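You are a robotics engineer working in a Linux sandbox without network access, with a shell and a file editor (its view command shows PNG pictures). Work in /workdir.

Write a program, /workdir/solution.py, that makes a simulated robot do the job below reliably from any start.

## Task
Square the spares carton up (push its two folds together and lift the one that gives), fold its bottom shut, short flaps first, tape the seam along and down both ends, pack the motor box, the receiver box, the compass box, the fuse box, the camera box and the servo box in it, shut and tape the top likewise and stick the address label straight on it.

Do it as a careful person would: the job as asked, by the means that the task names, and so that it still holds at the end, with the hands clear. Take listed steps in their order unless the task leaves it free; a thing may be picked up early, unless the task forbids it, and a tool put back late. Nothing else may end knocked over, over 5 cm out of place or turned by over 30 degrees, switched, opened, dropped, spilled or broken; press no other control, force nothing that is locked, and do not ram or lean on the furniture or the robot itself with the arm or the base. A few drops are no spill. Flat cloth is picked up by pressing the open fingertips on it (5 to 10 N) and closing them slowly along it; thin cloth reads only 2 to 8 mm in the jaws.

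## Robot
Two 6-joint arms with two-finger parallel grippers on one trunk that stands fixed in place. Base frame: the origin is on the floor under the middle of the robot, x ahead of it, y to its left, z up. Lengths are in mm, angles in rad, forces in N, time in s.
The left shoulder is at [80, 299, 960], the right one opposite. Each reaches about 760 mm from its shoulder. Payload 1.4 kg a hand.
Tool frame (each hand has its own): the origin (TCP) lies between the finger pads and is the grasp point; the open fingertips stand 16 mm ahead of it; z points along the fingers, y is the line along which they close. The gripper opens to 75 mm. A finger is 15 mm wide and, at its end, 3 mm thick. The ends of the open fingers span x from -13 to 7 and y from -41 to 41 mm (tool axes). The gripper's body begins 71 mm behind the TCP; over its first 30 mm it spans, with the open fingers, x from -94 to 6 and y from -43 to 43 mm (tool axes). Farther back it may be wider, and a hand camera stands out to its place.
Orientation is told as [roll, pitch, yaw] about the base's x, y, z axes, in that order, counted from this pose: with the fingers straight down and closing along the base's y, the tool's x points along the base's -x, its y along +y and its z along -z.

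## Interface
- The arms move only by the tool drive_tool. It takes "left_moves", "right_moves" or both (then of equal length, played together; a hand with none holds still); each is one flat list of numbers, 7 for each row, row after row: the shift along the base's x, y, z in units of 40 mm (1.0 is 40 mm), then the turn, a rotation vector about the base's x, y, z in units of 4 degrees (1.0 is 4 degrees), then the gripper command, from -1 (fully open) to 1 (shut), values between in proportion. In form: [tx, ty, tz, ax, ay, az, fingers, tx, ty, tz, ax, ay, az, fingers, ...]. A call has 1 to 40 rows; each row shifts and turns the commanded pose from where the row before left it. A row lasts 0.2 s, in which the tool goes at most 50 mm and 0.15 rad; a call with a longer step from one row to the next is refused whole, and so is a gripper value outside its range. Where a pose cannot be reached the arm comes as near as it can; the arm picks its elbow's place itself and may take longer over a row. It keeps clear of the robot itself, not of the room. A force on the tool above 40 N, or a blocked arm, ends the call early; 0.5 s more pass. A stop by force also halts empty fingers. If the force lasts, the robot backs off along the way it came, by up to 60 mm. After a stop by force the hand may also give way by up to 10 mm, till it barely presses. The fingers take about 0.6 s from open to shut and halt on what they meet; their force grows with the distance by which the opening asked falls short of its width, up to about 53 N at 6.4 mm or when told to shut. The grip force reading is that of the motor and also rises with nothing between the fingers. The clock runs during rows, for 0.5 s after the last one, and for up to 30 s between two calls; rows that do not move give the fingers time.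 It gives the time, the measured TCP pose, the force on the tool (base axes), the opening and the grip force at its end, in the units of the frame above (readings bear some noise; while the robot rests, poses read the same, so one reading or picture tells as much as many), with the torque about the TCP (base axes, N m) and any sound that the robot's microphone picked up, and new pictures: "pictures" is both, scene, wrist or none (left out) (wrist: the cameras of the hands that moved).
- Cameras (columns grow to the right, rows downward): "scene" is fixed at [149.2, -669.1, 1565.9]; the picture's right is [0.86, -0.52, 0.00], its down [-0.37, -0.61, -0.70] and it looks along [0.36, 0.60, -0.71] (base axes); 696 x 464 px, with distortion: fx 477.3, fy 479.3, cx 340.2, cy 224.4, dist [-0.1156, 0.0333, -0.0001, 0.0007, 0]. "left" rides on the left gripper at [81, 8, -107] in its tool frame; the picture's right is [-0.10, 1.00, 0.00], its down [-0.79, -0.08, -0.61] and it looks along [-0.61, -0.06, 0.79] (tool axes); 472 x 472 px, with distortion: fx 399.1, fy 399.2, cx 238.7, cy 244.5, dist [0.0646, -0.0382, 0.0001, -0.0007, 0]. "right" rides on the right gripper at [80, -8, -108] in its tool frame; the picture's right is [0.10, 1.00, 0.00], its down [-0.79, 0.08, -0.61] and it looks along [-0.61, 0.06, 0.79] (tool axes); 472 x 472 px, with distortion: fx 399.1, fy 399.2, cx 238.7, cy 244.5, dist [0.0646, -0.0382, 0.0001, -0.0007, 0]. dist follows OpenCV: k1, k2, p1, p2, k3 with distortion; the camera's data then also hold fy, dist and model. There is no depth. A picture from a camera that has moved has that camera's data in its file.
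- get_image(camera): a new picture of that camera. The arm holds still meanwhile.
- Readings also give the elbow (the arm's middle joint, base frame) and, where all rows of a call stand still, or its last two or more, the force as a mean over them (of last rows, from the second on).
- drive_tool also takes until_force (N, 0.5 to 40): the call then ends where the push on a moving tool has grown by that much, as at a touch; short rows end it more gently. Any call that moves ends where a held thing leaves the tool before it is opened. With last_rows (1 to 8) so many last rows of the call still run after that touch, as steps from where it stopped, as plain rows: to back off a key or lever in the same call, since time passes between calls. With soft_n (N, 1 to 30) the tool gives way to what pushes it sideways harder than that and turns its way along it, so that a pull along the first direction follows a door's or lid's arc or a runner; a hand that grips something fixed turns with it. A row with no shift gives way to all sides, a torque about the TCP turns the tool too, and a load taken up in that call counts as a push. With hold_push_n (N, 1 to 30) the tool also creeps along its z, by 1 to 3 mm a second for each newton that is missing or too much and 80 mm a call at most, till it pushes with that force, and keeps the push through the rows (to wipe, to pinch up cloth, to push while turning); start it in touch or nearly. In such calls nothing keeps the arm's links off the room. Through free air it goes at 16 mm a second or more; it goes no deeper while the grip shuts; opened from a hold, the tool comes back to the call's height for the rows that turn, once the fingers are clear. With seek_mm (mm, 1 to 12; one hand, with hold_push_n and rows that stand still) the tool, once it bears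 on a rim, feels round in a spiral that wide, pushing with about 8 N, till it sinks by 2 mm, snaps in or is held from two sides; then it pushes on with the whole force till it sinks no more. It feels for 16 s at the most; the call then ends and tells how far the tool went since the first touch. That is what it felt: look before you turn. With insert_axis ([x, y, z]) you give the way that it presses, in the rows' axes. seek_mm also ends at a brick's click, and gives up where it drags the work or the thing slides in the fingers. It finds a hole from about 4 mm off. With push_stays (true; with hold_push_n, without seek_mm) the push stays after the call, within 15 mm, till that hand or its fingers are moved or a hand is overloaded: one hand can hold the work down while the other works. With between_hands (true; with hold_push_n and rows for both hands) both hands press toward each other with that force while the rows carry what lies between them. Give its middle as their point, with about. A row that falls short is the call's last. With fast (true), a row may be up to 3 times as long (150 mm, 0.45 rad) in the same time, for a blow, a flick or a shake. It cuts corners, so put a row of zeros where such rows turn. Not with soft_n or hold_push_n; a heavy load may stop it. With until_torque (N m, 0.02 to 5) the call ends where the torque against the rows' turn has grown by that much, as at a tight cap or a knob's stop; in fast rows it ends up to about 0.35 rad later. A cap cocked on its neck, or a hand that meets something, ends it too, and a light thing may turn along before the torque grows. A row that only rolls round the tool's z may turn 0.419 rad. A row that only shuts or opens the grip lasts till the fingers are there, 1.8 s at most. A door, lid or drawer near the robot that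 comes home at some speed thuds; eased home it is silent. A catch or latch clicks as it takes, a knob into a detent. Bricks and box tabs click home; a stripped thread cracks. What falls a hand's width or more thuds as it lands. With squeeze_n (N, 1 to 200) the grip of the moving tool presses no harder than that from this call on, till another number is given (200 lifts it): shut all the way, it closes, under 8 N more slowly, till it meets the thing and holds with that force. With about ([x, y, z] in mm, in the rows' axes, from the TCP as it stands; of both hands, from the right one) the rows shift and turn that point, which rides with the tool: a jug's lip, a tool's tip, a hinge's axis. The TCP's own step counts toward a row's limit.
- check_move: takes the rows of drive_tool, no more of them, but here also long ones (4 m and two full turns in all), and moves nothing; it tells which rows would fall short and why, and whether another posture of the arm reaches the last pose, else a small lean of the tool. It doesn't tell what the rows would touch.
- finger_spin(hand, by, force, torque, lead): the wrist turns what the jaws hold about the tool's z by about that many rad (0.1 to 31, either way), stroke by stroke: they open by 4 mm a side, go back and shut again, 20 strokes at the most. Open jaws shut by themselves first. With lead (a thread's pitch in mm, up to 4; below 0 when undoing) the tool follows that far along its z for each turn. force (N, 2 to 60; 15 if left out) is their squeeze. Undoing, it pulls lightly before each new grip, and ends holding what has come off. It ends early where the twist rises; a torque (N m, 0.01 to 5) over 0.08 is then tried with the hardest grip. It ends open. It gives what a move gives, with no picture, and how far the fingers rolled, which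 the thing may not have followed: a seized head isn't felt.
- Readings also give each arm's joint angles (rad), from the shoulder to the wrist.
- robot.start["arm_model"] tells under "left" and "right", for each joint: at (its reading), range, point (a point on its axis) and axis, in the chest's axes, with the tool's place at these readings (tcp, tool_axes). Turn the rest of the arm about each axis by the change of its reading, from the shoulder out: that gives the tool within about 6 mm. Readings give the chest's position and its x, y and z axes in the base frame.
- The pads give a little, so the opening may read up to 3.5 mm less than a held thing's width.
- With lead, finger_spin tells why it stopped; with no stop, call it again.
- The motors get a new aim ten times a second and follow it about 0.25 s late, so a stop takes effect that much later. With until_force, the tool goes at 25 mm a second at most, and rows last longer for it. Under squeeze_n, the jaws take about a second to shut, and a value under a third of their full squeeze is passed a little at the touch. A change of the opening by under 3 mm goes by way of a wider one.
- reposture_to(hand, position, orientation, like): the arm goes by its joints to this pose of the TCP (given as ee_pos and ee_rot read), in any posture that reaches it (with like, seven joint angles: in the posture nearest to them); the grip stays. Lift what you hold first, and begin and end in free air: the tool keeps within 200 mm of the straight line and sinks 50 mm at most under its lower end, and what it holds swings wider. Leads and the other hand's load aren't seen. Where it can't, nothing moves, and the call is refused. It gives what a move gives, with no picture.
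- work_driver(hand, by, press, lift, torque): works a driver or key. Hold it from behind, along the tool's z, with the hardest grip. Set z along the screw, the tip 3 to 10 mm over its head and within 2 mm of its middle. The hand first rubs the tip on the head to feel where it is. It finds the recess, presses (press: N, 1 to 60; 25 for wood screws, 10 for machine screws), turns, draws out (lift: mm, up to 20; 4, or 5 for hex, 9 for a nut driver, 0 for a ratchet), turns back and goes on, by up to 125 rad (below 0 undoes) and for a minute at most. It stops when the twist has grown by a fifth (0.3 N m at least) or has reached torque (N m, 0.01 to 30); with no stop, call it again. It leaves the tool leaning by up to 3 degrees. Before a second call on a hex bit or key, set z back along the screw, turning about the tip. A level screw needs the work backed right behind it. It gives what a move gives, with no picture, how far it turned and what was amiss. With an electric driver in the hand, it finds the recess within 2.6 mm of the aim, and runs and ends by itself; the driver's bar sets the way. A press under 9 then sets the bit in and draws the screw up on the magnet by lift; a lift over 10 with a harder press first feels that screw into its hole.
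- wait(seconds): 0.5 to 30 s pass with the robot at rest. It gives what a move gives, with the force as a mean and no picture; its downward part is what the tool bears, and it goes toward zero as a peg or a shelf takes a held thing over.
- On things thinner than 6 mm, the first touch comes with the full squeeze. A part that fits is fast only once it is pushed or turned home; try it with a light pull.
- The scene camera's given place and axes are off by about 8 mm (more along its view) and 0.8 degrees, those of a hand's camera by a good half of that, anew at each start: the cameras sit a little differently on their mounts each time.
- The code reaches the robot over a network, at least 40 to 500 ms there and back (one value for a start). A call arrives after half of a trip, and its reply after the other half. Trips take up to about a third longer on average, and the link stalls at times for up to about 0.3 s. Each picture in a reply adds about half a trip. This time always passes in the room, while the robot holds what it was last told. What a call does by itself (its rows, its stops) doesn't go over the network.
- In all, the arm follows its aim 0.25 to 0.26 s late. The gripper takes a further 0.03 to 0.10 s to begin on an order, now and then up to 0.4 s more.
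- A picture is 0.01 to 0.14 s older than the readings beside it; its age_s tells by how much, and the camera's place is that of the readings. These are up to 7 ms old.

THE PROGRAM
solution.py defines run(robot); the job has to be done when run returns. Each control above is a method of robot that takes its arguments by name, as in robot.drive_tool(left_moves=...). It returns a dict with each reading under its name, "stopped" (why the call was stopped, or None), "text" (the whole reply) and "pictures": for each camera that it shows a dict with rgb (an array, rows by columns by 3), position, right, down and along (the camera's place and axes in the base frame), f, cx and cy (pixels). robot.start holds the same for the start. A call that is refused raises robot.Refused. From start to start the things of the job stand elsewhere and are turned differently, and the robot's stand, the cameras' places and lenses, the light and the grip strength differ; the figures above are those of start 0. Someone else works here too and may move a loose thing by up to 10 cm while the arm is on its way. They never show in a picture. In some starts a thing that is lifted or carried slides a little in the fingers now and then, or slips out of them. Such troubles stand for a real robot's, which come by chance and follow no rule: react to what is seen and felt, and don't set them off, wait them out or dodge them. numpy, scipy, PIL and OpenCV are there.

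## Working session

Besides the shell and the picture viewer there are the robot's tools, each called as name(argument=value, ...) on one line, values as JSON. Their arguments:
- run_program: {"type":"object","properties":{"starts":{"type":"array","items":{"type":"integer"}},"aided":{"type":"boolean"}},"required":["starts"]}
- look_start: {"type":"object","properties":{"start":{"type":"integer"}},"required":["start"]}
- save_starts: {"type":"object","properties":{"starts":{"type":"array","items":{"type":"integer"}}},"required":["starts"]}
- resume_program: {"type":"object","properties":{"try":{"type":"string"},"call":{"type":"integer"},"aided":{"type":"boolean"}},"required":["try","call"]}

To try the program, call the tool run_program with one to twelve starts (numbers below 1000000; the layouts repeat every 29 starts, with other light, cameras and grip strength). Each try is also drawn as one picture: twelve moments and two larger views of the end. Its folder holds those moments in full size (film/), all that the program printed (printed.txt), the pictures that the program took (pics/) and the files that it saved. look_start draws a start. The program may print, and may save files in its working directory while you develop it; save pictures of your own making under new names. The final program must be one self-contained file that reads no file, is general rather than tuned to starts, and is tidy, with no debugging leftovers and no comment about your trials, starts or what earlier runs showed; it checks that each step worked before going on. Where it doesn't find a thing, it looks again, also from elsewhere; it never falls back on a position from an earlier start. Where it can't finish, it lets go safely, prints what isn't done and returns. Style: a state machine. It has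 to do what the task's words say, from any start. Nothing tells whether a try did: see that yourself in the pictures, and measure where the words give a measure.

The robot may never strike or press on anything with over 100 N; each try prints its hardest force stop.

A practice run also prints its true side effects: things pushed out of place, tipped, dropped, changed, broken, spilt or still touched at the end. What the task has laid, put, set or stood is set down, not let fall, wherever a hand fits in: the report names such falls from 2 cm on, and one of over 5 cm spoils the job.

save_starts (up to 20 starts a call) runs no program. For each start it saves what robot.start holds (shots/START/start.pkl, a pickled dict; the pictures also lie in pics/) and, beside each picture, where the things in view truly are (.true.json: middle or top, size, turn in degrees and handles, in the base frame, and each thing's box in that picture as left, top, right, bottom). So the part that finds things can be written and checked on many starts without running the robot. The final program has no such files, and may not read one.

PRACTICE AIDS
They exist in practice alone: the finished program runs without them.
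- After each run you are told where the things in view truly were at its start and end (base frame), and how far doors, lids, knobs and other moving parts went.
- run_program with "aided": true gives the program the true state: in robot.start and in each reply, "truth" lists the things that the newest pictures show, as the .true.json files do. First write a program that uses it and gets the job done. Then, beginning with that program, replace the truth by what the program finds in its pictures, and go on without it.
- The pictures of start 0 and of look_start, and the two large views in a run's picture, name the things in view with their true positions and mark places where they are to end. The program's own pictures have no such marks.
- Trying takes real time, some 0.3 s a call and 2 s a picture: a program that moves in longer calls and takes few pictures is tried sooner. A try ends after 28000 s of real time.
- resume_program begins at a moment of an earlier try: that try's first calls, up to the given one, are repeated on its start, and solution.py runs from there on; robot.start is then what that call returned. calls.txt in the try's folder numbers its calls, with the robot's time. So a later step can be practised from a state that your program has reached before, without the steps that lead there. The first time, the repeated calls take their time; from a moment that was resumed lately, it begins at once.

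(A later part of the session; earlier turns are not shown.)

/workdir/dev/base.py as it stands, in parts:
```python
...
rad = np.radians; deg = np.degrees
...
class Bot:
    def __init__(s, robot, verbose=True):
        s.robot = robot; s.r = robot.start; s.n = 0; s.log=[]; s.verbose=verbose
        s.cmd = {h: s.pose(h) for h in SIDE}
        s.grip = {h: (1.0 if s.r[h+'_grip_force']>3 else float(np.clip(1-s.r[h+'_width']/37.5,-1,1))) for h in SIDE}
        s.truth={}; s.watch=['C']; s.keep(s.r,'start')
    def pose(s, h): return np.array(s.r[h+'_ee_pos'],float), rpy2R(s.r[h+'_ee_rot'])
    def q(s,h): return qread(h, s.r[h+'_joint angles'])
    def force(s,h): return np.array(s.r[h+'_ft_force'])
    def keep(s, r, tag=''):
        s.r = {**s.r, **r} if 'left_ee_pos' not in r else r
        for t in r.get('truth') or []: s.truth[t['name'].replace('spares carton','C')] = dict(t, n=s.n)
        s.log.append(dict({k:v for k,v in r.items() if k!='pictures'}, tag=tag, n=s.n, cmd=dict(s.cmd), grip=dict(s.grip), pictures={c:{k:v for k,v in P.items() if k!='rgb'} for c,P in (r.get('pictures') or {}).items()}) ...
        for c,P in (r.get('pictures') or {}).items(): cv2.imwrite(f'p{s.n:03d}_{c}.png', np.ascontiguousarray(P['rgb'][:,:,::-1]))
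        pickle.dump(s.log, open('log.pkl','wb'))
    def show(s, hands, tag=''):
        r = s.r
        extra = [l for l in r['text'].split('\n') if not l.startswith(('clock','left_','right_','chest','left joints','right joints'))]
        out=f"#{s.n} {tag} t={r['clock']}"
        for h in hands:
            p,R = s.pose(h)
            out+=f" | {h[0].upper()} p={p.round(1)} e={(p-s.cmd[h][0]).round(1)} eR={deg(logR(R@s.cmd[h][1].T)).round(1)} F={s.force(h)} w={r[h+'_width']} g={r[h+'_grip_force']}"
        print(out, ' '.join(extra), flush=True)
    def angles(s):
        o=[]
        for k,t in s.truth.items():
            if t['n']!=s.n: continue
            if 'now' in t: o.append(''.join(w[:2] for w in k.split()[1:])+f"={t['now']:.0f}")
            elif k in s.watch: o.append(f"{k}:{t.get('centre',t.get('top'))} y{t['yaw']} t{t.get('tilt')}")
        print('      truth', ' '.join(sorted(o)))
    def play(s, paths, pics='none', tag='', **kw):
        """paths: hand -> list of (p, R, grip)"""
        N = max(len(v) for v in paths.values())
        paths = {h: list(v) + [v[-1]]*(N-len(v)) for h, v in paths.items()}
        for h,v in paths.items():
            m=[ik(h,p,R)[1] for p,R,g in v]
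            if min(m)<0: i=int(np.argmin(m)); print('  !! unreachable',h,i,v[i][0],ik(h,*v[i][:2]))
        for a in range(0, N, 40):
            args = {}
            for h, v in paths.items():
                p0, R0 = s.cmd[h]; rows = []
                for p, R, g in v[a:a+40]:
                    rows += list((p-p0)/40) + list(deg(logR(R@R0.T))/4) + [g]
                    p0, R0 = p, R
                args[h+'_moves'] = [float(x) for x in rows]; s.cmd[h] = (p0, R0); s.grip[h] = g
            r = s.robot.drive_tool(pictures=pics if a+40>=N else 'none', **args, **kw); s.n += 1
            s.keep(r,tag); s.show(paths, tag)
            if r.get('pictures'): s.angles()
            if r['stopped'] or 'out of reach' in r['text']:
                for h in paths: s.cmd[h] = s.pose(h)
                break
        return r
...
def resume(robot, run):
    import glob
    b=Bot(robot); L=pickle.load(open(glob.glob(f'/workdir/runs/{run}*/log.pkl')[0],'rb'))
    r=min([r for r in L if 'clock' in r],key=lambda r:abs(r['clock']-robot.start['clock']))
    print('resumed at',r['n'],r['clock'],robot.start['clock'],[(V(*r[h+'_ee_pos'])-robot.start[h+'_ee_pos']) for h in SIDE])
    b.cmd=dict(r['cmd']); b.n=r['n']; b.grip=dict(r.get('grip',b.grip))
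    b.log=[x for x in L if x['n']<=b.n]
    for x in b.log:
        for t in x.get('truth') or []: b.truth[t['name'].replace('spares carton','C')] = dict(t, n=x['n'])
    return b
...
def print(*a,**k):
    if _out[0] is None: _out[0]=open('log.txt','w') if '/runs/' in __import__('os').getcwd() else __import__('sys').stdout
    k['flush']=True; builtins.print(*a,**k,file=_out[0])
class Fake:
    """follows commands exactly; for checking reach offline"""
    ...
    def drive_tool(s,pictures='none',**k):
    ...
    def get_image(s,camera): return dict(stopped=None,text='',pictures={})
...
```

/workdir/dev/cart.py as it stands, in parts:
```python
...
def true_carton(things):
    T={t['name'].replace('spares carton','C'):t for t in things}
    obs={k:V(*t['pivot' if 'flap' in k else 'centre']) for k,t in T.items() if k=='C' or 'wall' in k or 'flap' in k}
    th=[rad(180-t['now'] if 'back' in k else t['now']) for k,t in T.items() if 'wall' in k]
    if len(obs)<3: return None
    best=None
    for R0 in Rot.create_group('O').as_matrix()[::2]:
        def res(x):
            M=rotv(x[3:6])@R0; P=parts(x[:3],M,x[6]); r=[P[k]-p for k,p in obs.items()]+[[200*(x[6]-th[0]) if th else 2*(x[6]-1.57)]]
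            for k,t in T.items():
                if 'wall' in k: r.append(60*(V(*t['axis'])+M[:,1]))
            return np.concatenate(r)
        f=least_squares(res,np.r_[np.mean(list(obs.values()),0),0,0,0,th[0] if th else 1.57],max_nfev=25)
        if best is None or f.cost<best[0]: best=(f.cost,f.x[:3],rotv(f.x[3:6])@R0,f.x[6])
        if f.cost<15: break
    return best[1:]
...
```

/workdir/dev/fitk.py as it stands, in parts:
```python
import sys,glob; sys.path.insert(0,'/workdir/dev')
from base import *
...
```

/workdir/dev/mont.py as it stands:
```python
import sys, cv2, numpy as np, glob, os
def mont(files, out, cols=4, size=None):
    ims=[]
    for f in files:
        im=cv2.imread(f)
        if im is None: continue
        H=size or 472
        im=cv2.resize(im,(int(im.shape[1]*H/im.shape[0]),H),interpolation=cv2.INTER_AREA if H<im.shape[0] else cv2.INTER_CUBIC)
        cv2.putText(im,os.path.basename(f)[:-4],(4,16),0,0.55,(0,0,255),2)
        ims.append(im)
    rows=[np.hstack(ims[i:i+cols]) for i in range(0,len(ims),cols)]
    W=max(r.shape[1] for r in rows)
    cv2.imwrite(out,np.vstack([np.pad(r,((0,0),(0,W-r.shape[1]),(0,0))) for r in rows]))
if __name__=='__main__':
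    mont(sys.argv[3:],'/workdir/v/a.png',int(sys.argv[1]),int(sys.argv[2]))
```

View /workdir/v/a.png

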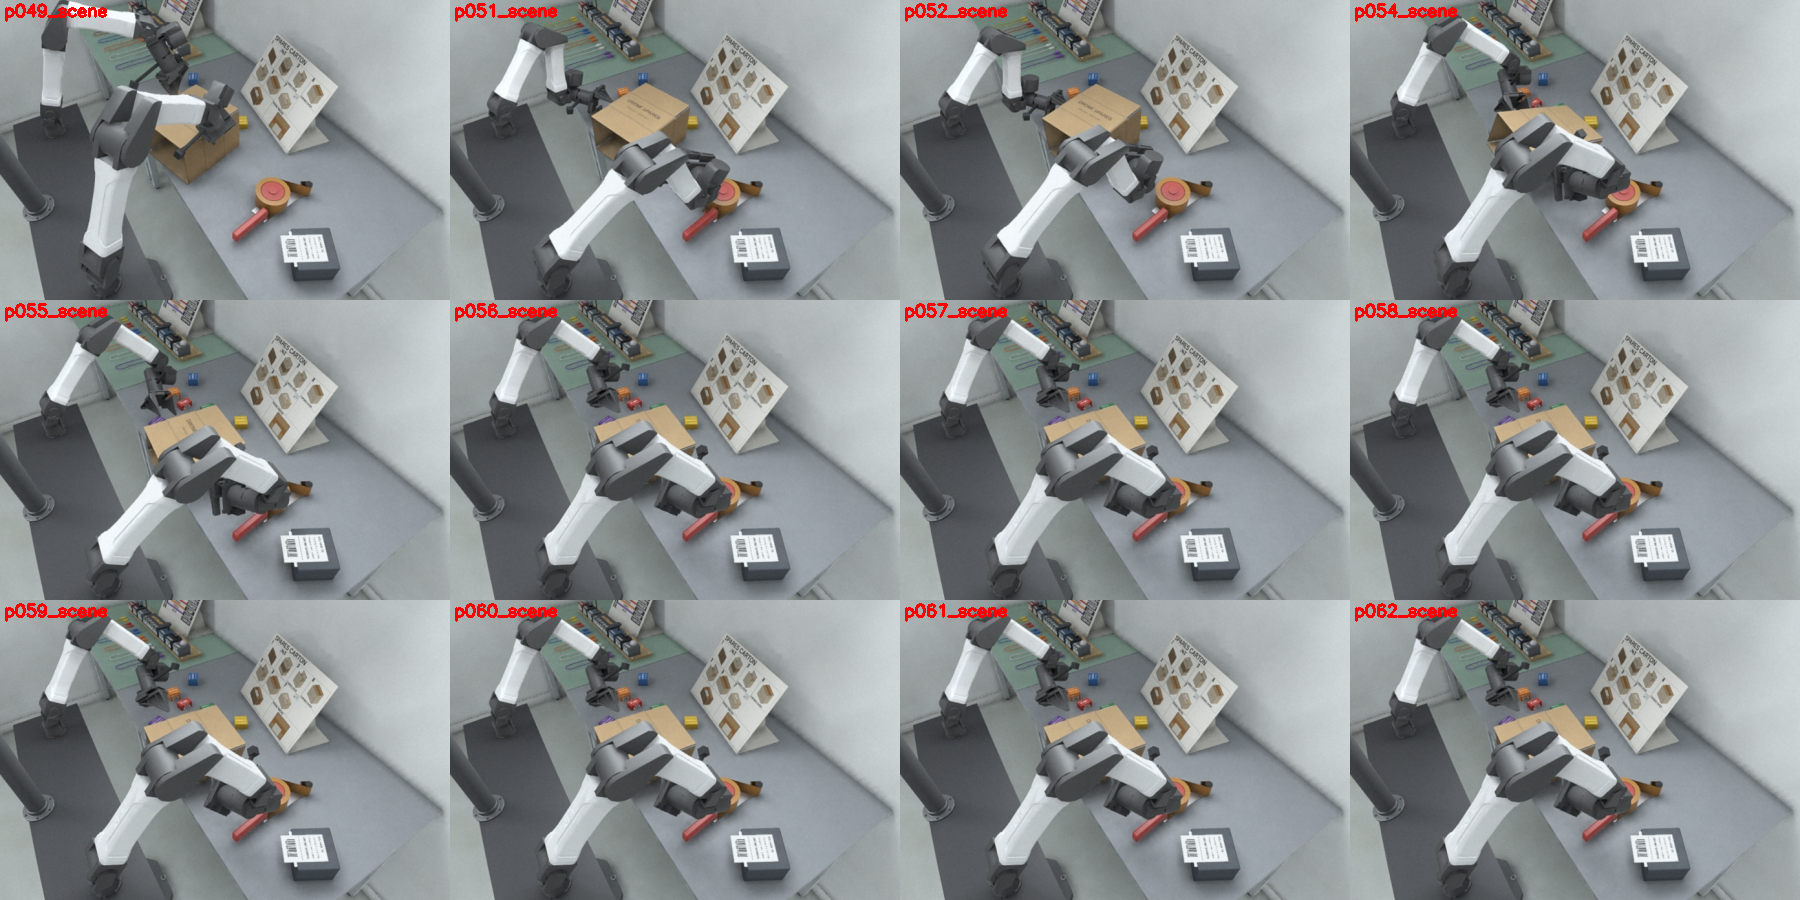

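```bash
mkdir -p /workdir/src; cd /workdir; cat > src/a_core.py <<'E'
"""Erects, packs, tapes and labels the spares carton with two soft arms. Lengths in mm, forces in N."""
from dataclasses import dataclass, field, replace

import cv2
import numpy as np
from numpy import cos, sin, radians as rad
from numpy.linalg import norm
from scipy.ndimage import map_coordinates
from scipy.optimize import least_squares
from scipy.spatial.transform import Rotation

# ---------------------------------------------------------------- geometry

X, Y, Z = np.eye(3)
SIDE = {'left': 1.0, 'right': -1.0}
OTHER = {'left': 'right', 'right': 'left'}
TABLE = 740.0


class Trouble(Exception):
    """A step did not work out."""


def vec(*values):
    return np.array(values, float)


def unit(v):
    return np.asarray(v, float) / norm(v)


def turn(rotvec):
    return Rotation.from_rotvec(rotvec).as_matrix()


def turn_of(matrix):
    return Rotation.from_matrix(matrix).as_rotvec()


def heading(degrees):
    return vec(cos(rad(degrees)), sin(rad(degrees)), 0)


def bearing(v):
    return np.degrees(np.arctan2(v[1], v[0]))


def wrap(degrees, period=360):
    return (degrees + period / 2) % period - period / 2


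def swing(start, toward, degrees):
    """The direction `start` turned by so many degrees toward the perpendicular direction `toward`."""
    return start * cos(rad(degrees)) + toward * sin(rad(degrees))


def frame(z, x):
    z = unit(z)
    x = unit(x - z * (x @ z))
    return np.column_stack([x, np.cross(z, x), z])


def about(axis, angles):
    """Rotation matrices about a coordinate axis, for an array of angles."""
    i, j = (axis + 1) % 3, (axis + 2) % 3
    out = np.zeros(np.shape(angles) + (3, 3))
    out[..., axis, axis] = 1
    out[..., i, i] = out[..., j, j] = cos(angles)
    out[..., j, i] = sin(angles)
    out[..., i, j] = -sin(angles)
    return out


@dataclass
class Block:
    """A cuboid: its middle, its axes as columns and its half sizes."""
    middle: np.ndarray
    axes: np.ndarray
    half: np.ndarray

    def distance(self, points):
        over = abs((points - self.middle) @ self.axes) - self.half
        return norm(np.maximum(over, 0), axis=-1) + np.minimum(over.max(-1), 0)


# ---------------------------------------------------------------- the arms

JOINT_LOW = vec(-2.55, -1.536, 0.035, -1.536, -1.536, -2.059)
JOINT_HIGH = vec(2.55, 2.059, 3.054, 1.536, 1.536, 2.059)
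STIFFNESS = vec(80, 80, 80, 10, 10, 10) * 1000
FLANGE = np.array([[0, 0, 1], [0, 1, 0], [-1, 0, 0.]])
FINGERS_DOWN = np.diag([-1.0, 1.0, -1.0])
TIP = vec(-3, 0, 16)
PLINTH = Block(vec(-60, 0, 800), np.eye(3), vec(195, 420, 95))
FINGER_BALLS = [(x, y, z, r) for z, y, r, xs in [(12, 1, 4, (-9, 3)), (-4, 2, 6, (-16, -7, 1)), (-22, 4, 8, (-25, -13, -1)),
                                                 (-42, 7, 11, (-38, -21, -4)), (-63, 13, 14, (-80, -55, -31, -7))] for x in xs]


def links(side, q):
    """Places and axes of the shoulder, elbow, both wrist joints and the tool, for one or many postures."""
    q = np.moveaxis(np.asarray(q, float), -1, 0)
    base = about(2, q[0])
    upper = base @ about(1, q[1])
    fore = upper @ about(1, q[2] - np.pi / 2)
    wrist = fore @ about(1, q[3])
    hand = wrist @ about(2, q[4]) @ about(0, q[5])
    axes = [upper, fore, wrist, hand, hand @ FLANGE]
    places = [vec(60, 300 * SIDE[side], 960) + base @ vec(20, 0, 0)]
    for matrix, step in zip(axes, [(0, 0, 264), (245, 0, 60), (74, 0, 0), (166.35, 0, -44)]):
        places.append(places[-1] + matrix @ vec(*step))
    return places, axes


def tool_pose(side, q):
    places, axes = links(side, q)
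    return places[-1], axes[-1]


def posture(side, place, axes):
    """The joint angles for a tool pose, and the margin to the arm's limits (below zero: out of reach)."""
    w = place - 166.35 * axes[:, 2] - 44 * axes[:, 0] - vec(60, 300 * SIDE[side], 960)
    yaw = np.arctan2(w[1], w[0])
    m = about(2, -yaw) @ axes @ FLANGE.T
    pitch = (np.arctan2(-m[2, 0], m[0, 0]) + 2) % (2 * np.pi) - 2
    r, z = np.hypot(w[0], w[1]) - 20 - 74 * cos(pitch), w[2] + 74 * sin(pitch)
    upper, fore, reach = 264.0, np.hypot(245, 60), np.hypot(r, z)
    bend = np.arccos(np.clip((reach ** 2 - upper ** 2 - fore ** 2) / (2 * upper * fore), -1, 1))
    shoulder = np.arctan2(r, z) - np.arctan2(fore * sin(bend), upper + fore * cos(bend))
    elbow = bend + np.arctan2(60, 245)
    q = vec(yaw, shoulder, elbow, pitch - shoulder - elbow + np.pi / 2,
            np.arcsin(np.clip(m[1, 0], -1, 1)), np.arctan2(-m[1, 2], m[1, 1]))
    return q, min((q - JOINT_LOW).min(), (JOINT_HIGH - q).min(), (upper + fore - reach - 4) / 100)


def joint_torques(side, q, point, force):
    """What the joints must give for a force that is exerted at a point of the tool frame."""
    places, axes = links(side, q)
    pivots = np.array([vec(60, 300 * SIDE[side], 960), *places[:4], places[3]])
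    shafts = np.array([Z, *[axes[0][:, 1]] * 3, axes[2][:, 2], axes[3][:, 0]])
    return np.cross(shafts, places[-1] + axes[-1] @ point - pivots) @ force


def arm_balls(side, q, opening, extra=()):
    """Balls (middles, radii) that cover the arm, and what it holds, in each of the postures q."""
    hand = [(x, s * (opening / 2 + y), z, r) for x, y, z, r in FINGER_BALLS for s in (1, -1)]
    hand += [(x, y, -85, 16) for x in (-78, -44, -10) for y in (-28, 28)]
    hand += [(-44, 0, z, 31) for z in (-110, -145, -180)]
    hand += [(x, 8 * SIDE[side], -112, r) for x, r in [(5, 7), (25, 7), (45, 7), (65, 7), (86, 18)]]
    groups = [[(0, 0, z, r) for z, r in [(0, 52), (90, 34), (140, 34), (190, 34), (264, 52)]],
              [(x, 0, 60, r) for x, r in [(35, 42), (95, 30), (140, 30), (185, 30), (245, 44)]],
              [(40, 0, 45, 30), (74, 0, 65, 36)], [], hand + list(extra)]
    groups = [np.reshape(group, (-1, 4)) for group in groups]
    middles = [place[:, None] + group[:, :3] @ matrix.swapaxes(1, 2)
               for place, matrix, group in zip(*links(side, np.atleast_2d(q)), groups)]
    return np.concatenate(middles, 1), np.concatenate(groups)[:, 3]


@dataclass
class Aim:
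    """Where a tool is to be, how far it is open, and the force that it is to exert at a point of its frame."""
    place: np.ndarray
    axes: np.ndarray
    opening: float = 0.0
    force: np.ndarray = field(default_factory=lambda: np.zeros(3))
    point: np.ndarray = field(default_factory=lambda: TIP)

    @staticmethod
    def at(spot, axes, opening=0.0, force=(0, 0, 0), point=TIP):
        return Aim(spot - axes @ point, axes, opening, vec(*force), point)

    @property
    def spot(self):
        return self.place + self.axes @ self.point

    def shifted(self, by):
        return replace(self, place=self.place + by, force=np.zeros(3))

    def backed(self, distance):
        return self.shifted(-distance * self.axes[:, 2])

    def opened(self, opening):
        return replace(self, opening=opening)

    def pushing(self, force):
        return replace(self, force=force)

    def toward(self, goal, share):
        axes = turn(turn_of(goal.axes @ self.axes.T) * share) @ self.axes
        start = self.place + self.axes @ goal.point
        return Aim.at(start + (goal.spot - start) * share, axes, goal.opening,
                      self.force + (goal.force - self.force) * share, goal.point)


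@dataclass
class Load:
    """What a hand holds: its weight, its centre of mass and balls that cover it, in the tool frame."""
    weight: float = 0.0
    middle: np.ndarray = field(default_factory=lambda: np.zeros(3))
    balls: tuple = ()


class Arm:
    """One arm: its readings, what it was last told, and how far its true joints lie from the readings."""

    def __init__(self, side, reply):
        self.side = side
        self.offsets = np.zeros(6)
        self.load = Load()
        self.read(reply)
        self.adopt_reading()

    def read(self, reply):
        a, s = reply[self.side + '_joint angles'], -SIDE[self.side]
        self.joints = vec(s * a[0], a[1], a[3], a[4], -s * (a[5] - np.pi / 2), s * a[6])
        self.read_pose = (vec(*reply[self.side + '_ee_pos']),
                          Rotation.from_euler('xyz', reply[self.side + '_ee_rot']).as_matrix() @ FINGERS_DOWN)
        self.force = vec(*reply[self.side + '_ft_force'])
        self.width = reply[self.side + '_width']
        self.squeeze = reply[self.side + '_grip_force']

    def adopt_reading(self):
        self.told = self.read_pose
        self.aim = self.now()

    def now(self):
        return self.aim_of(self.joints + self.offsets, 0.0 if self.squeeze > 3 else self.width)

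    def aim_of(self, q, opening):
        return Aim(*tool_pose(self.side, q), opening)

    def posture(self, aim):
        return posture(self.side, aim.place, aim.axes)[0]

    def motors(self, aim):
        """The joint command with which the soft arm rests at the aim, and its margin to the limits."""
        q, margin = posture(self.side, aim.place, aim.axes)
        give = np.zeros(6)
        for point, force in [(aim.point, aim.force), (self.load.middle, self.load.weight * Z)]:
            if force.any():
                give += joint_torques(self.side, q, point, force) / STIFFNESS
        q = q - self.offsets + give
        return q, min(margin, (q - JOINT_LOW).min(), (JOINT_HIGH - q).min(), q[2] - 0.45)

    def margin(self, *aims):
        return min(self.motors(aim)[1] for aim in aims)

    def balls(self, q, opening):
        return arm_balls(self.side, q, opening, self.load.balls)


class Mover:
    """Drives both arms along straight lines or along planned ways round the things on the table."""

    def __init__(self, robot):
        self.robot = robot
        self.arms = {side: Arm(side, robot.start) for side in SIDE}
        self.left, self.right = self.arms['left'], self.arms['right']
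        self.random = np.random.default_rng(0)
        self.heard = ''

    def obstacles(self):
        return [PLINTH]

    def send(self, **arguments):
        reply = self.robot.drive_tool(**arguments)
        for arm in self.arms.values():
            arm.read(reply)
        self.heard += reply['text']
        return reply

    def play(self, rows, **options):
        """Sends rows of aims (one dict by side for each row), forty to a call."""
        for first in range(0, len(rows), 40):
            moves = {}
            for row in rows[first:first + 40]:
                for side, aim in row.items():
                    arm = self.arms[side]
                    q = np.clip(arm.motors(aim)[0], JOINT_LOW + vec(0, 0, 0.4, 0, 0, 0) + 0.005, JOINT_HIGH - 0.005)
                    place, axes = tool_pose(side, q)
                    step = [*(place - arm.told[0]) / 40, *turn_of(axes @ arm.told[1].T) / rad(4), 1 - aim.opening / 37.5]
                    moves.setdefault(side + '_moves', []).extend(map(float, step))
                    arm.told, arm.aim = (place, axes), aim
            reply = self.send(**moves, **options)
            if reply['stopped'] or 'out of reach' in reply['text']:
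                for side in rows[0]:
                    self.arms[side].adopt_reading()
                raise Trouble('a move ended early: ' + str(reply['stopped'] or 'out of reach'))

    def rows_for(self, side, start, goal, speed):
        """How many rows a hand needs from one aim to the next, as a real number."""
        arm = self.arms[side]
        places, axes = tool_pose(side, [arm.motors(start.toward(goal, share))[0] for share in np.linspace(0, 1, 5)])
        shift = norm(np.diff(places, axis=0), axis=1).max()
        angle = norm(turn_of(axes[1:] @ axes[:-1].swapaxes(1, 2)), axis=1).max()
        return 4 * max(shift / (speed * 0.2), angle / min(0.125, 0.04 + speed / 1800))

    def move(self, speed=120, rest=0, squeeze=None, **ways):
        """Moves hands straight from aim to aim; two ways of equal length keep in step at every aim."""
        ways = {side: [self.arms[side].aim, *(way if isinstance(way, list) else [way])] for side, way in ways.items()}
        costs = {side: np.array([self.rows_for(side, a, b, speed) + 1e-3 for a, b in zip(way, way[1:])])
                 for side, way in ways.items()}
        if len({len(way) for way in ways.values()}) == 1:
            costs = dict.fromkeys(ways, np.max(list(costs.values()), 0))
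        count = int(max(cost.sum() for cost in costs.values())) + 1
        rows = [{} for _ in range(count)]
        for side, way in ways.items():
            marks = np.r_[0, np.cumsum(costs[side])]
            for row, t in zip(rows, np.interp(np.arange(1, count + 1) / count, marks / marks[-1], range(len(way)))):
                i = min(int(t), len(way) - 2)
                row[side] = way[i].toward(way[i + 1], t - i)
        self.play(rows + rows[-1:] * rest, **({'squeeze_n': squeeze} if squeeze else {}))

    def fingers(self, side, opening, rest=2):
        self.move(rest=rest, **{side: self.arms[side].aim.opened(opening)})

    def gaps(self, side, q, opening, blocks, other=None):
        """For each posture and each ball of an arm, its distance from the table, the blocks and the other arm."""
        middles, radii = self.arms[side].balls(q, opening)
        gap = middles[..., 2] - TABLE
        for block in blocks:
            gap = np.minimum(gap, block.distance(middles))
        partner = self.arms[OTHER[side]]
        other = other or partner.aim
        theirs, sizes = partner.balls(partner.posture(other), other.opening)
        squares = (middles ** 2).sum(-1)[..., None] - 2 * middles @ theirs[0].T + (theirs[0] ** 2).sum(-1)
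        return (np.minimum(gap, (np.sqrt(abs(squares)) - sizes - 12).min(-1)) - radii)[:, 1:]

    def clearance(self, side, aim, blocks=None, other=None):
        blocks = self.obstacles() if blocks is None else blocks
        return self.gaps(side, self.arms[side].posture(aim), aim.opening, blocks, other).min()

    def plan(self, side, goal, room=28.0):
        """A way in joint space to the goal that keeps clear of everything known: two random trees, then short cuts."""
        arm, blocks = self.arms[side], self.obstacles()
        low, high = np.maximum(JOINT_LOW + 0.1, vec(-1.4, -0.7, 0.7, -9, -9, -9)), np.minimum(JOINT_HIGH - 0.1, vec(1.4, 1.3, 9, 9, 9, 9))
        ends = np.array([arm.posture(arm.aim), arm.posture(goal)])
        scale = vec(450, 450, 400, 260, 200, 130 + 120 * (arm.load.weight > 2))
        at_ends = self.gaps(side, ends, goal.opening, blocks)

        def free(a, b):
            q = np.linspace(a, b, int(norm((b - a) * scale) / 14) + 2)
            from_ends = norm((q[:, None] - ends) * scale, axis=-1)
            needed = np.minimum(room, (at_ends - 1.5 + 0.12 * from_ends[..., None]).min(1))
            return all((self.gaps(side, q[k::3], goal.opening, blocks) >= needed[k::3]).all() for k in range(min(3, len(q))))

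        way = list(ends) if free(*ends) else None
        trees = [[[ends[0]]], [[ends[1]]]]
        for attempt in range(1500 if way is None else 0):
            centre = ends[0] + (ends[1] - ends[0]) * self.random.choice([0, 1, self.random.random()])
            spread = self.random.uniform(15, 90 + attempt / 2)
            q = np.clip(centre + spread * (self.random.normal(size=6) - vec(0, 0.6, 0.4, 0, 0, 0)) / scale, low, high)
            reached = []
            for tree in trees:
                branch = min(tree, key=lambda path: norm((path[-1] - q) * scale))
                if free(branch[-1], q):
                    tree.append(branch + [q])
                    reached.append(branch)
            if len(reached) == 2:
                way = reached[0] + [q] + reached[1][::-1]
                break
        if way is None:
            raise Trouble(f'no free way for the {side} arm')
        for _ in range(40):
            if len(way) > 2:
                i, j = sorted(self.random.choice(len(way) - 1, 2, replace=False))
                a, b = (way[k] + (way[k + 1] - way[k]) * self.random.choice([end, self.random.random()]) for k, end in [(i, 0), (j, 1)])
                if free(a, b):
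                    way = way[:i + 1] + [a, b] + way[j + 1:]
                    way = way[:1] + [q for before, q in zip(way, way[1:]) if norm(q - before) > 1e-9]
        steps = [q for a, b in zip(way, way[1:]) for q in np.linspace(a, b, int(norm((b - a) * scale) / 45) + 2)[1:]]
        return [arm.aim_of(q, goal.opening) for q in steps[:-1]] + [goal]

    def travel(self, **goals):
        """Takes the hands through free air to their goals, one after the other."""
        for side, goal in goals.items():
            if self.arms[side].margin(goal) < 0:
                raise Trouble(f'a place is out of reach of the {side} arm')
            self.move(speed=200, **{side: self.plan(side, goal)})
E
cat > dev/dv.py <<'E'
"""development wrapper: logging, truth, dry runs"""
import sys,os,glob,pickle,builtins,time
sys.path[:0]=['/workdir/src','/workdir/dev']
import numpy as np, cv2
np.set_printoptions(precision=2, suppress=True, linewidth=200)
from cart import true_carton
from base import print, Cam
from a_core import *
DRY='/runs/' not in os.getcwd()
I=lambda v:'['+' '.join(f'{x:.0f}' for x in v)+']'
class Dev:
    def boot(s,run=None):
        s.n=0; s.log=[]; s.truth={}; s.watch=[]; s.clock=s.robot.start['clock']; s.extra=None
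        if run:
            L=pickle.load(open(glob.glob(f'/workdir/runs/{run}*/log.pkl')[0],'rb'))
            r=min([r for r in L if 'clock' in r],key=lambda r:abs(r['clock']-s.clock)+sum(norm(vec(*r[h+'_ee_pos'])-s.robot.start[h+'_ee_pos']) for h in SIDE)/3)
            s.n=r['n']; s.log=[x for x in L if x['n']<=s.n]; print('resumed',s.n,r['clock'],s.clock)
            for x in s.log:
                for t in x.get('truth') or []: s.truth[t['name'].replace('spares carton','C')]=dict(t,n=x['n'])
            for h,a in s.arms.items():
                a.told=r['cmd'][h]
                if 'aim' in r: a.aim=Aim(**r['aim'][h]); a.load=Load(**r['load'][h]); a.offsets=r['offsets'][h]
                else: a.aim=Aim(*a.told,37.5*(1-r['grip'][h]))
            s.saved=r.get('saved')
        s.keep(s.robot.start)
        return s
    def keep(s,r):
        for t in r.get('truth') or []: s.truth[t['name'].replace('spares carton','C')]=dict(t,n=s.n)
        s.clock=r.get('clock',s.clock)
        if DRY: return
        s.log.append(dict({k:v for k,v in r.items() if k!='pictures'},n=s.n,cmd={h:a.told for h,a in s.arms.items()},aim={h:dict(vars(a.aim)) for h,a in s.arms.items()},load={h:dict(vars(a.load)) for h,a in s.arms.items()},offsets={h:a.offsets for h,a in s.arms.items()},
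             joints={h:a.joints for h,a in s.arms.items()},widths={h:a.width for h,a in s.arms.items()},pictures={c:{k:v for k,v in P.items() if k!='rgb'} for c,P in (r.get('pictures') or {}).items()}))
        for c,P in (r.get('pictures') or {}).items(): cv2.imwrite(f'p{s.n:03d}_{c}.png',np.ascontiguousarray(P['rgb'][:,:,::-1]))
        pickle.dump(s.log,open('log.pkl','wb'))
    def angles(s):
        o=[]
        for k,t in s.truth.items():
            if t['n']!=s.n: continue
            if 'now' in t:
                if 'wall' in k: o.append(f"th={180-t['now'] if 'back' in k else t['now']:.0f}")
                elif abs(t['now'])>2: o.append(''.join(w[0] for w in k.split()[1:3])+f"={t['now']:.0f}")
            elif k in s.watch: o.append(f"{k}:{I(t.get('centre',t.get('top')))} y{t['yaw']:.0f} t{t.get('tilt')}")
        return ' '.join(sorted(set(o)))
    def send(s,**a):
        r=super().send(**a); s.n+=1; s.keep(r)
        out=f"#{s.n} t={r['clock']:.0f}"
        for h,arm in s.arms.items():
            if h+'_moves' in a:
                now=arm.now(); sp=now.place+now.axes@arm.aim.point
                out+=f" {h[0].upper()}{I(sp)} e{I(sp-arm.aim.spot)} r{np.degrees(norm(turn_of(now.axes@arm.aim.axes.T))):.0f} F{I(arm.force+arm.load.weight*Z)} w{arm.width:.0f}"
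        ex=[l for l in r['text'].split('\n') if not l.startswith(('clock','left_','right_','chest','left joints','right joints'))]
        if not DRY: print(out,'|',s.angles(),' '.join(ex)[:200],s.extra() if s.extra else '')
        return r
    def play(s,rows,**o):
        for h in rows[0]:
            m=[s.arms[h].margin(r[h]) for r in rows]; i=int(np.argmin(m))
            if m[i]<0: print(f'  !! #{s.n+1} {h} limit {m[i]:.2f} row {i}/{len(rows)}',I(rows[i][h].spot),s.arms[h].motors(rows[i][h])[0])
            g=np.array([s.gaps(h,s.arms[h].posture(r[h]),r[h].opening,s.obstacles(),r.get(OTHER[h]))[0] for r in rows]); g[:,11:21]+=10
            i,j=np.unravel_index(g.argmin(),g.shape)
            if g[i,j]<2: print(f'  .. #{s.n+1} {h} gap {g[i,j]:.0f} row {i}/{len(rows)}',[n for n,k in [('upper',4),('fore',9),('wrist',11),('tip',21),('finger',33),('fbase',41),('body',47),('motor',50),('rod',54),('cam',55),('load',999)] if j<k][0],j)
        super().play(rows,**o)
    def pic(s,*cams):
        for c in cams:
            r=s.robot.get_image(camera=c); s.n+=1; s.keep(r)
            if not DRY: print(f'#{s.n} pic {c} |',s.angles())
        return r
    def true_carton(s,back=1):
        r=None if DRY else true_carton([t for t in s.truth.values() if t['n']>=s.n-back])
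        if r: print('   carton',I(r[0]),'u',r[1][:,0],'v',r[1][:,1],'th',round(np.degrees(r[2])))
        return r
E
cat > dev/dry.py <<'E'
import sys,os,glob,pickle,json,time
os.makedirs('/tmp/dry',exist_ok=True); os.chdir('/tmp/dry'); sys.path[:0]=['/workdir/dev','/workdir']
from base import Fake
if len(sys.argv)>2:
    L=pickle.load(open(glob.glob(f'/workdir/runs/{sys.argv[1]}*/log.pkl')[0],'rb')); st=[r for r in L if r['n']<=int(sys.argv[2]) and 'clock' in r][-1]; st=dict(st,pictures={})
else: st=pickle.load(open(f'/workdir/shots/{sys.argv[1]}/start.pkl','rb')); st['truth']=json.load(open(f'/workdir/shots/{sys.argv[1]}/pics/000_scene.true.json'))['things']
import solution
f=Fake(st); t=time.time(); solution.run(f); print('clock',f.r['clock'],'cpu',round(time.time()-t,1))
E
cat > src/b_things.py <<'E'
from a_core import *  # build: skip


# ---------------------------------------------------------------- the things

WALLS = ('front', 'right', 'back', 'left')
FLAP, CARD = 80.0, 3.0


@dataclass
class Carton:
    """The carton's middle, its axes (along the front wall, bottom to top, front to back) and its angles in degrees."""
    middle: np.ndarray
    axes: np.ndarray
    shear: float = 90.0
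    flaps: dict = field(default_factory=dict)

    def wall(self, name):
        """Middle of a wall's inner face, its outward normal, its half length and its half height."""
        u, _, w = self.axes.T
        side, normal = swing(u, w, self.shear), swing(u, w, self.shear - 90)
        shift, out = {'front': (-80 * side, -w), 'back': (80 * side, w), 'left': (-110 * u, -normal), 'right': (110 * u, normal)}[name]
        return (self.middle + shift, out, *((110, 50.5) if name in ('front', 'back') else (80, 47)))

    def panels(self):
        """The walls by name and the flaps by (wall, end), where the end is -1 for the bottom and 1 for the top."""
        up, found = self.axes[:, 1], {}
        for name in WALLS:
            middle, out, length, height = self.wall(name)
            along = np.cross(up, out)
            found[name] = Block(middle + out * CARD / 2, np.column_stack([along, up, out]), vec(length, height, CARD / 2))
            for end in (-1, 1):
                reach = swing(up * end, -out, self.flaps.get((name, end), 0))
                found[name, end] = Block(middle + out * CARD / 2 + up * end * height + reach * FLAP / 2,
                                         np.column_stack([along, reach, np.cross(along, reach)]), vec(length - 3, FLAP / 2, CARD / 2))
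        return found
E
cat > solution.py <<'E'
import sys; sys.path.insert(0,'/workdir/dev')
from dv import *
from b_things import *
class B(Dev,Mover):
    def obstacles(s): return [PLINTH,*s.C.panels().values(),Block(vec(552,-271,769),turn(Z*rad(10)),vec(153,62,29)),Block(vec(419,287,752),np.eye(3),vec(35,35,12))]
    def look(s,*c):
        s.pic('scene',*c); r=s.true_carton(len(c))
        if r: s.C=replace(s.C,middle=r[0],axes=r[1],shear=np.degrees(r[2]))
def run(robot):
    b=B(robot).boot('017')
    u=heading(-75); b.C=Carton(vec(485,86,823),np.c_[u,np.cross(Z,u),Z],94)
    def clamp(h,C,gap,F=0,ph=40,lean=55):
        u,v,w=C.axes.T; n=-u*SIDE[h]; f=swing(np.cross(Z,u),-Z,ph)
        return Aim.at(C.middle+n*(113+gap)-v*28,frame(swing(f,-n,lean),-n),0,-n*F,vec(5,0,16))
    b.move(right=b.right.aim.shifted(vec(0,-40,10)))
    b.travel(**{h:clamp(h,b.C,40) for h in SIDE})
    b.move(speed=50,**{h:[clamp(h,b.C,0),clamp(h,b.C,0,5)] for h in SIDE})
    C=b.C; M=C.axes; M2=np.c_[-Y,-Z,X]; c2=vec(430,0,871); rv=turn_of(M2@M.T); P=[]
    for t in np.linspace(0,1,13):
        Mt=turn(rv*t)@M; ct=C.middle+(c2-C.middle)*t; ct[2]=740+131*abs(Mt[2,1])+83*abs(Mt[2,2])+15; P.append((Carton(ct,Mt),40+70*t))
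    b.C=Carton(vec(2000,0,0),M)
    for k in (0,4,8):
        b.move(speed=80,**{h:[clamp(h,c,0,5,ph) for c,ph in P[k:k+5]] for h in SIDE}); b.true_carton(0)
    b.C=C=Carton(c2,M2)
    b.move(speed=40,**{h:[clamp(h,C,0,5,110),clamp(h,C,0,0,110),clamp(h,C,40,0,110)] for h in SIDE}); b.look()
    C=b.C
    def sf(h,a,r=62,off=4):
        m,n,_,_=C.wall(h); tip=m+Z*47+r*swing(Z,-n,a)+off*swing(n,Z,a)
        R=frame(swing(-Z,-n,np.interp(a,[0,90,150],[45,30,15]))+X*.1,n)
        return Aim.at(tip,R,point=vec(np.interp(a,[60,150],[-10,4]),0,16))
    b.travel(**{h:sf(h,0,off=30) for h in SIDE})
    b.C=replace(C,flaps={('left',-1):170,('right',-1):170})
    for mx in (90,120,150):
        b.move(**{h:[sf(h,a) for a in range(0,mx+1,10)] for h in SIDE}); b.pic('scene')
        b.move(**{h:[sf(h,a) for a in range(mx,-1,-10)] for h in SIDE}); b.look('left','right')
E
python3 dev/dry.py 017 50
```

```text
resumed 50 89.4 89.4
  .. #53 right gap -0 row 10/11 body 41
  .. #68 left gap -18 row 5/6 fbase 33
  .. #68 right gap -18 row 5/6 fbase 33
  .. #70 left gap -5 row 0/6 fbase 33
  .. #70 right gap -5 row 0/6 fbase 34
  .. #74 left gap -18 row 5/7 fbase 33
  .. #74 right gap -18 row 5/7 fbase 34
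  .. #76 left gap -18 row 0/7 fbase 33
  .. #76 right gap -18 row 0/7 fbase 34
clock 130.8 cpu 0.5
```

```bash
cd /workdir; sed -i 's/\[45,30,15\]/[45,35,25]/' solution.py; python3 dev/dry.py 017 50
```

```text
resumed 50 89.4 89.4
  .. #53 right gap -0 row 10/11 body 41
clock 130.8 cpu 0.6
```

resume_program(try="017_start0", call=50, aided=true)

```text
start 0: the program ran to its end; ended at 131 s after 29 calls; force stops 0; side effects: none; picture: runs/018_start0/film.png
truly, at the start (base frame, mm): spares carton middle [465.0, 122.0, 742.0], turned -81.0 degrees; motor box middle [559.0, 411.0, 759.0], turned -7.0 degrees; spares carton inside top [421.0, 115.0, 823.0], turned -81.0 degrees; receiver box middle [473.0, 306.0, 752.0], turned -152.0 degrees; compass box middle [708.0, 99.0, 754.0], turned 151.0 degrees; fuse box middle [570.0, 327.0, 753.0], turned 9.0 degrees; camera box middle [689.0, 471.0, 758.0], turned 60.0 degrees; servo box middle [639.0, 235.0, 754.0], turned -5.0 degrees; address label middle [529.0, -457.0, 815.0], turned -121.0 degrees; spares carton back bottom flap middle [401.0, -51.0, 751.0], turned to 0.0 degrees (shut 90.0, open 0.0); spares carton right bottom flap middle [410.0, -80.0, 745.0], turned to -0.0 degrees (shut 90.0, open 0.0); spares carton left bottom flap middle [374.0, 137.0, 748.0], turned to 0.0 degrees (shut 90.0, open 0.0); spares carton left wall middle [460.0, 151.0, 748.0], turned to 2.0 degrees (shut 90.0, open 0.0); spares carton front bottom flap middle [375.0, 107.0, 742.0], turned to 0.0 degrees (shut 90.0, open 0.0); spares carton left top flap middle [547.0, 166.0, 748.0], turned to 0.0 degrees (shut 90.0, open 0.0); spares carton back wall middle [491.0, -36.0, 751.0], turned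 to 178.0 degrees (shut 90.0, open 0.0)
truly, at the end (base frame, mm): spares carton middle [364.0, -19.0, 871.0], turned -74.0 degrees; motor box middle [559.0, 411.0, 759.0], turned -7.0 degrees; compass box middle [708.0, 99.0, 754.0], turned 151.0 degrees; camera box middle [689.0, 471.0, 758.0], turned 60.0 degrees; address label middle [529.0, -457.0, 815.0], turned -121.0 degrees; spares carton left bottom flap middle [422.0, 71.0, 934.0], turned to 67.0 degrees (shut 90.0, open 0.0); spares carton right bottom flap middle [465.0, -72.0, 936.0], turned to 64.8 degrees (shut 90.0, open 0.0); spares carton left wall middle [414.0, 108.0, 871.0], turned to 87.4 degrees (shut 90.0, open 0.0); spares carton right wall middle [473.0, -108.0, 871.0], turned to 87.4 degrees (shut 90.0, open 0.0); spares carton front bottom flap middle [363.0, -19.0, 963.0], turned to -1.5 degrees (shut 90.0, open 0.0); spares carton back bottom flap middle [524.0, 19.0, 963.0], turned to -1.4 degrees (shut 90.0, open 0.0); spares carton back wall middle [523.0, 18.0, 871.0], turned to 92.6 degrees (shut 90.0, open 0.0); spares carton left top flap middle [414.0, 107.0, 784.0], turned to 1.3 degrees (shut 90.0, open 0.0); spares carton right top flap middle [473.0, -108.0, 784.0], turned to 0.0 degrees (shut 90.0, open 0.0); spares carton front top flap middle [363.0, -19.0, 780.0], turned to -0.3 degrees (shut 90.0, open 0.0); red tape gun middle [552.0, -271.0, 769.0], turned 10.0 degrees
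truly, parts that move: spares carton back bottom flap turns from 90 (shut) to 0 (open) degrees: 0 at the start, -8.4 to 0 on the way, -1.4 at the end; spares carton right bottom flap turns from 90 (shut) to 0 (open) degrees: -0 at the start, -0 to 125.8 on the way, 64.8 at the end; spares carton left bottom flap turns from 90 (shut) to 0 (open) degrees: 0 at the start, 0 to 129.7 on the way, 67 at the end; spares carton left wall turns from 90 (shut) to 0 (open) degrees: 2 at the start, 2 to 135 on the way, 87.4 at the end; spares carton front bottom flap turns from 90 (shut) to 0 (open) degrees: 0 at the start, -7.6 to 0.1 on the way, -1.5 at the end; spares carton left top flap turns from 90 (shut) to 0 (open) degrees: 0 at the start, 0 to 1.8 on the way, 1.3 at the end; spares carton back wall turns from 90 (shut) to 0 (open) degrees: 178 at the start, 45 to 178 on the way, 92.6 at the end; spares carton right wall turns from 90 (shut) to 0 (open) degrees: 78.1 at the start, 75.1 to 135 on the way, 87.4 at the end
```

```bash
cd /workdir; dev/lg 018 400 ; cd runs/018*; python3 ../../dev/mont.py 4 280 $(ls p0*_scene.png | tail -7) $(ls p0*_left.png | tail -1)
```

```text
resumed 50 89.4 89.4
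#51 t=90 R[497 -65 893] e[0 2 -2] r0 F[2 0 0] w0 | th=86 
#52 t=93 L[422 226 822] e[3 -0 -1] r1 F[1 0 0] w0 | th=85 
 .. #53 right gap -0 row 10/11 body 41
#53 t=96 R[498 -69 825] e[0 0 2] r1 F[2 0 -1] w0 | th=85 
#54 t=98 L[428 185 825] e[-1 -3 2] r1 F[-1 4 -0] w0 R[483 -28 824] e[-4 3 1] r1 F[1 -4 -0] w0 | th=83 
#55 t=100 L[421 162 906] e[-2 -2 -5] r0 F[-1 4 0] w0 R[458 -55 896] e[-5 4 -5] r1 F[2 -4 -0] w0 | th=78 
 carton [462 61 883] u [ 0.17 -0.98 -0.03] v [ 0.82 0.16 -0.55] th 78
#56 t=102 L[423 137 937] e[-2 -2 -2] r0 F[-2 4 -1] w0 R[437 -82 925] e[-7 4 -4] r1 F[-1 -2 -2] w0 | th=78 
 carton [431 31 901] u [ 0.1 -0.99 -0.03] v [ 0.14 0.05 -0.99] th 78
#57 t=103 L[429 111 915] e[-1 -2 1] r0 F[-3 2 -0] w0 R[427 -110 915] e[-3 3 1] r1 F[-2 -3 -0] w0 | th=78 
 carton [421 3 887] u [ 0.03 -1. 0.01] v [-0.19 -0.02 -0.98] th 78
#58 t=106 L[429 150 900] e[-1 -3 1] r0 F[1 0 -0] w0 R[430 -153 900] e[-0 0 1] r0 F[-0 -0 0] w0 | th=75 
#59 pic scene | th=75
 carton [428 3 871] u [ 0.03 -1. -0. ] v [ 0. 0. -1.] th 75
#60 t=113 L[432 143 977] e[1 1 -4] r1 F[-0 1 -1] w0 | th=75 
#61 t=119 R[425 -137 980] e[1 -1 -0] r1 F[1 1 1] w0 | th=75 
#62 t=121 L[436 59 949] e[26 7 27] r7 F[2 4 7] w0 R[457 -65 950] e[12 -18 27] r5 F[-5 -8 10] w0 | bb=-8 fb=-8 lb=55 rb=57 th=82 
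#63 pic scene | bb=-8 bt=9 fb=-8 ft=-2 lb=55 rb=57 th=82
#64 t=122 L[424 115 978] e[-1 -1 -2] r1 F[-1 0 -0] w0 R[433 -110 981] e[3 0 1] r1 F[2 1 0] w0 | lb=25 rb=27 th=86 
#65 pic scene | lb=25 rb=27 th=86
#66 pic left | lb=25 rb=27 th=86
#67 pic right | lb=25 rb=27 th=86
 carton [430 0 871] u [ 0.13 -0.99 0. ] v [ 0. -0. -1.] th 86
#68 t=124 L[438 57 917] e[26 -2 26] r7 F[1 4 7] w0 R[456 -57 915] e[12 -5 24] r4 F[0 -2 5] w0 | lb=96 rb=99 th=88 
#69 pic scene | lb=96 rb=100 th=88
#70 t=126 L[424 116 980] e[-1 -1 -0] r0 F[-1 -2 1] w0 R[431 -111 981] e[0 0 0] r0 F[2 0 1] w0 | lb=48 rb=50 th=88 
#71 pic scene | lb=48 rb=50 th=88
#72 pic left | lb=48 rb=50 th=88
#73 pic right | lb=48 rb=50 th=88
 carton [436 0 871] u [ 0.23 -0.97 0. ] v [-0. -0. -1.] th 88
 .. #74 left gap -2 row 6/7 finger 32
 .. #74 right gap 1 row 6/7 body 46
#74 t=129 L[430 63 883] e[13 -16 17] r5 F[2 -1 4] w0 R[449 -60 885] e[10 14 18] r5 F[0 1 2] w0 | lb=129 rb=126 th=88 
#75 pic scene | lb=130 rb=126 th=88
#76 t=131 L[426 115 980] e[1 -2 -0] r0 F[0 -0 0] w0 R[432 -112 979] e[1 -1 -1] r0 F[1 -0 1] w0 | lb=67 rb=65 th=87 
#77 pic scene | lb=67 rb=65 th=87
#78 pic left | lb=67 rb=65 th=87
#79 pic right | lb=67 rb=65 th=87
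 carton [443 -0 871] u [ 0.27 -0.96 -0. ] v [-0. -0. -1.] th 88
```

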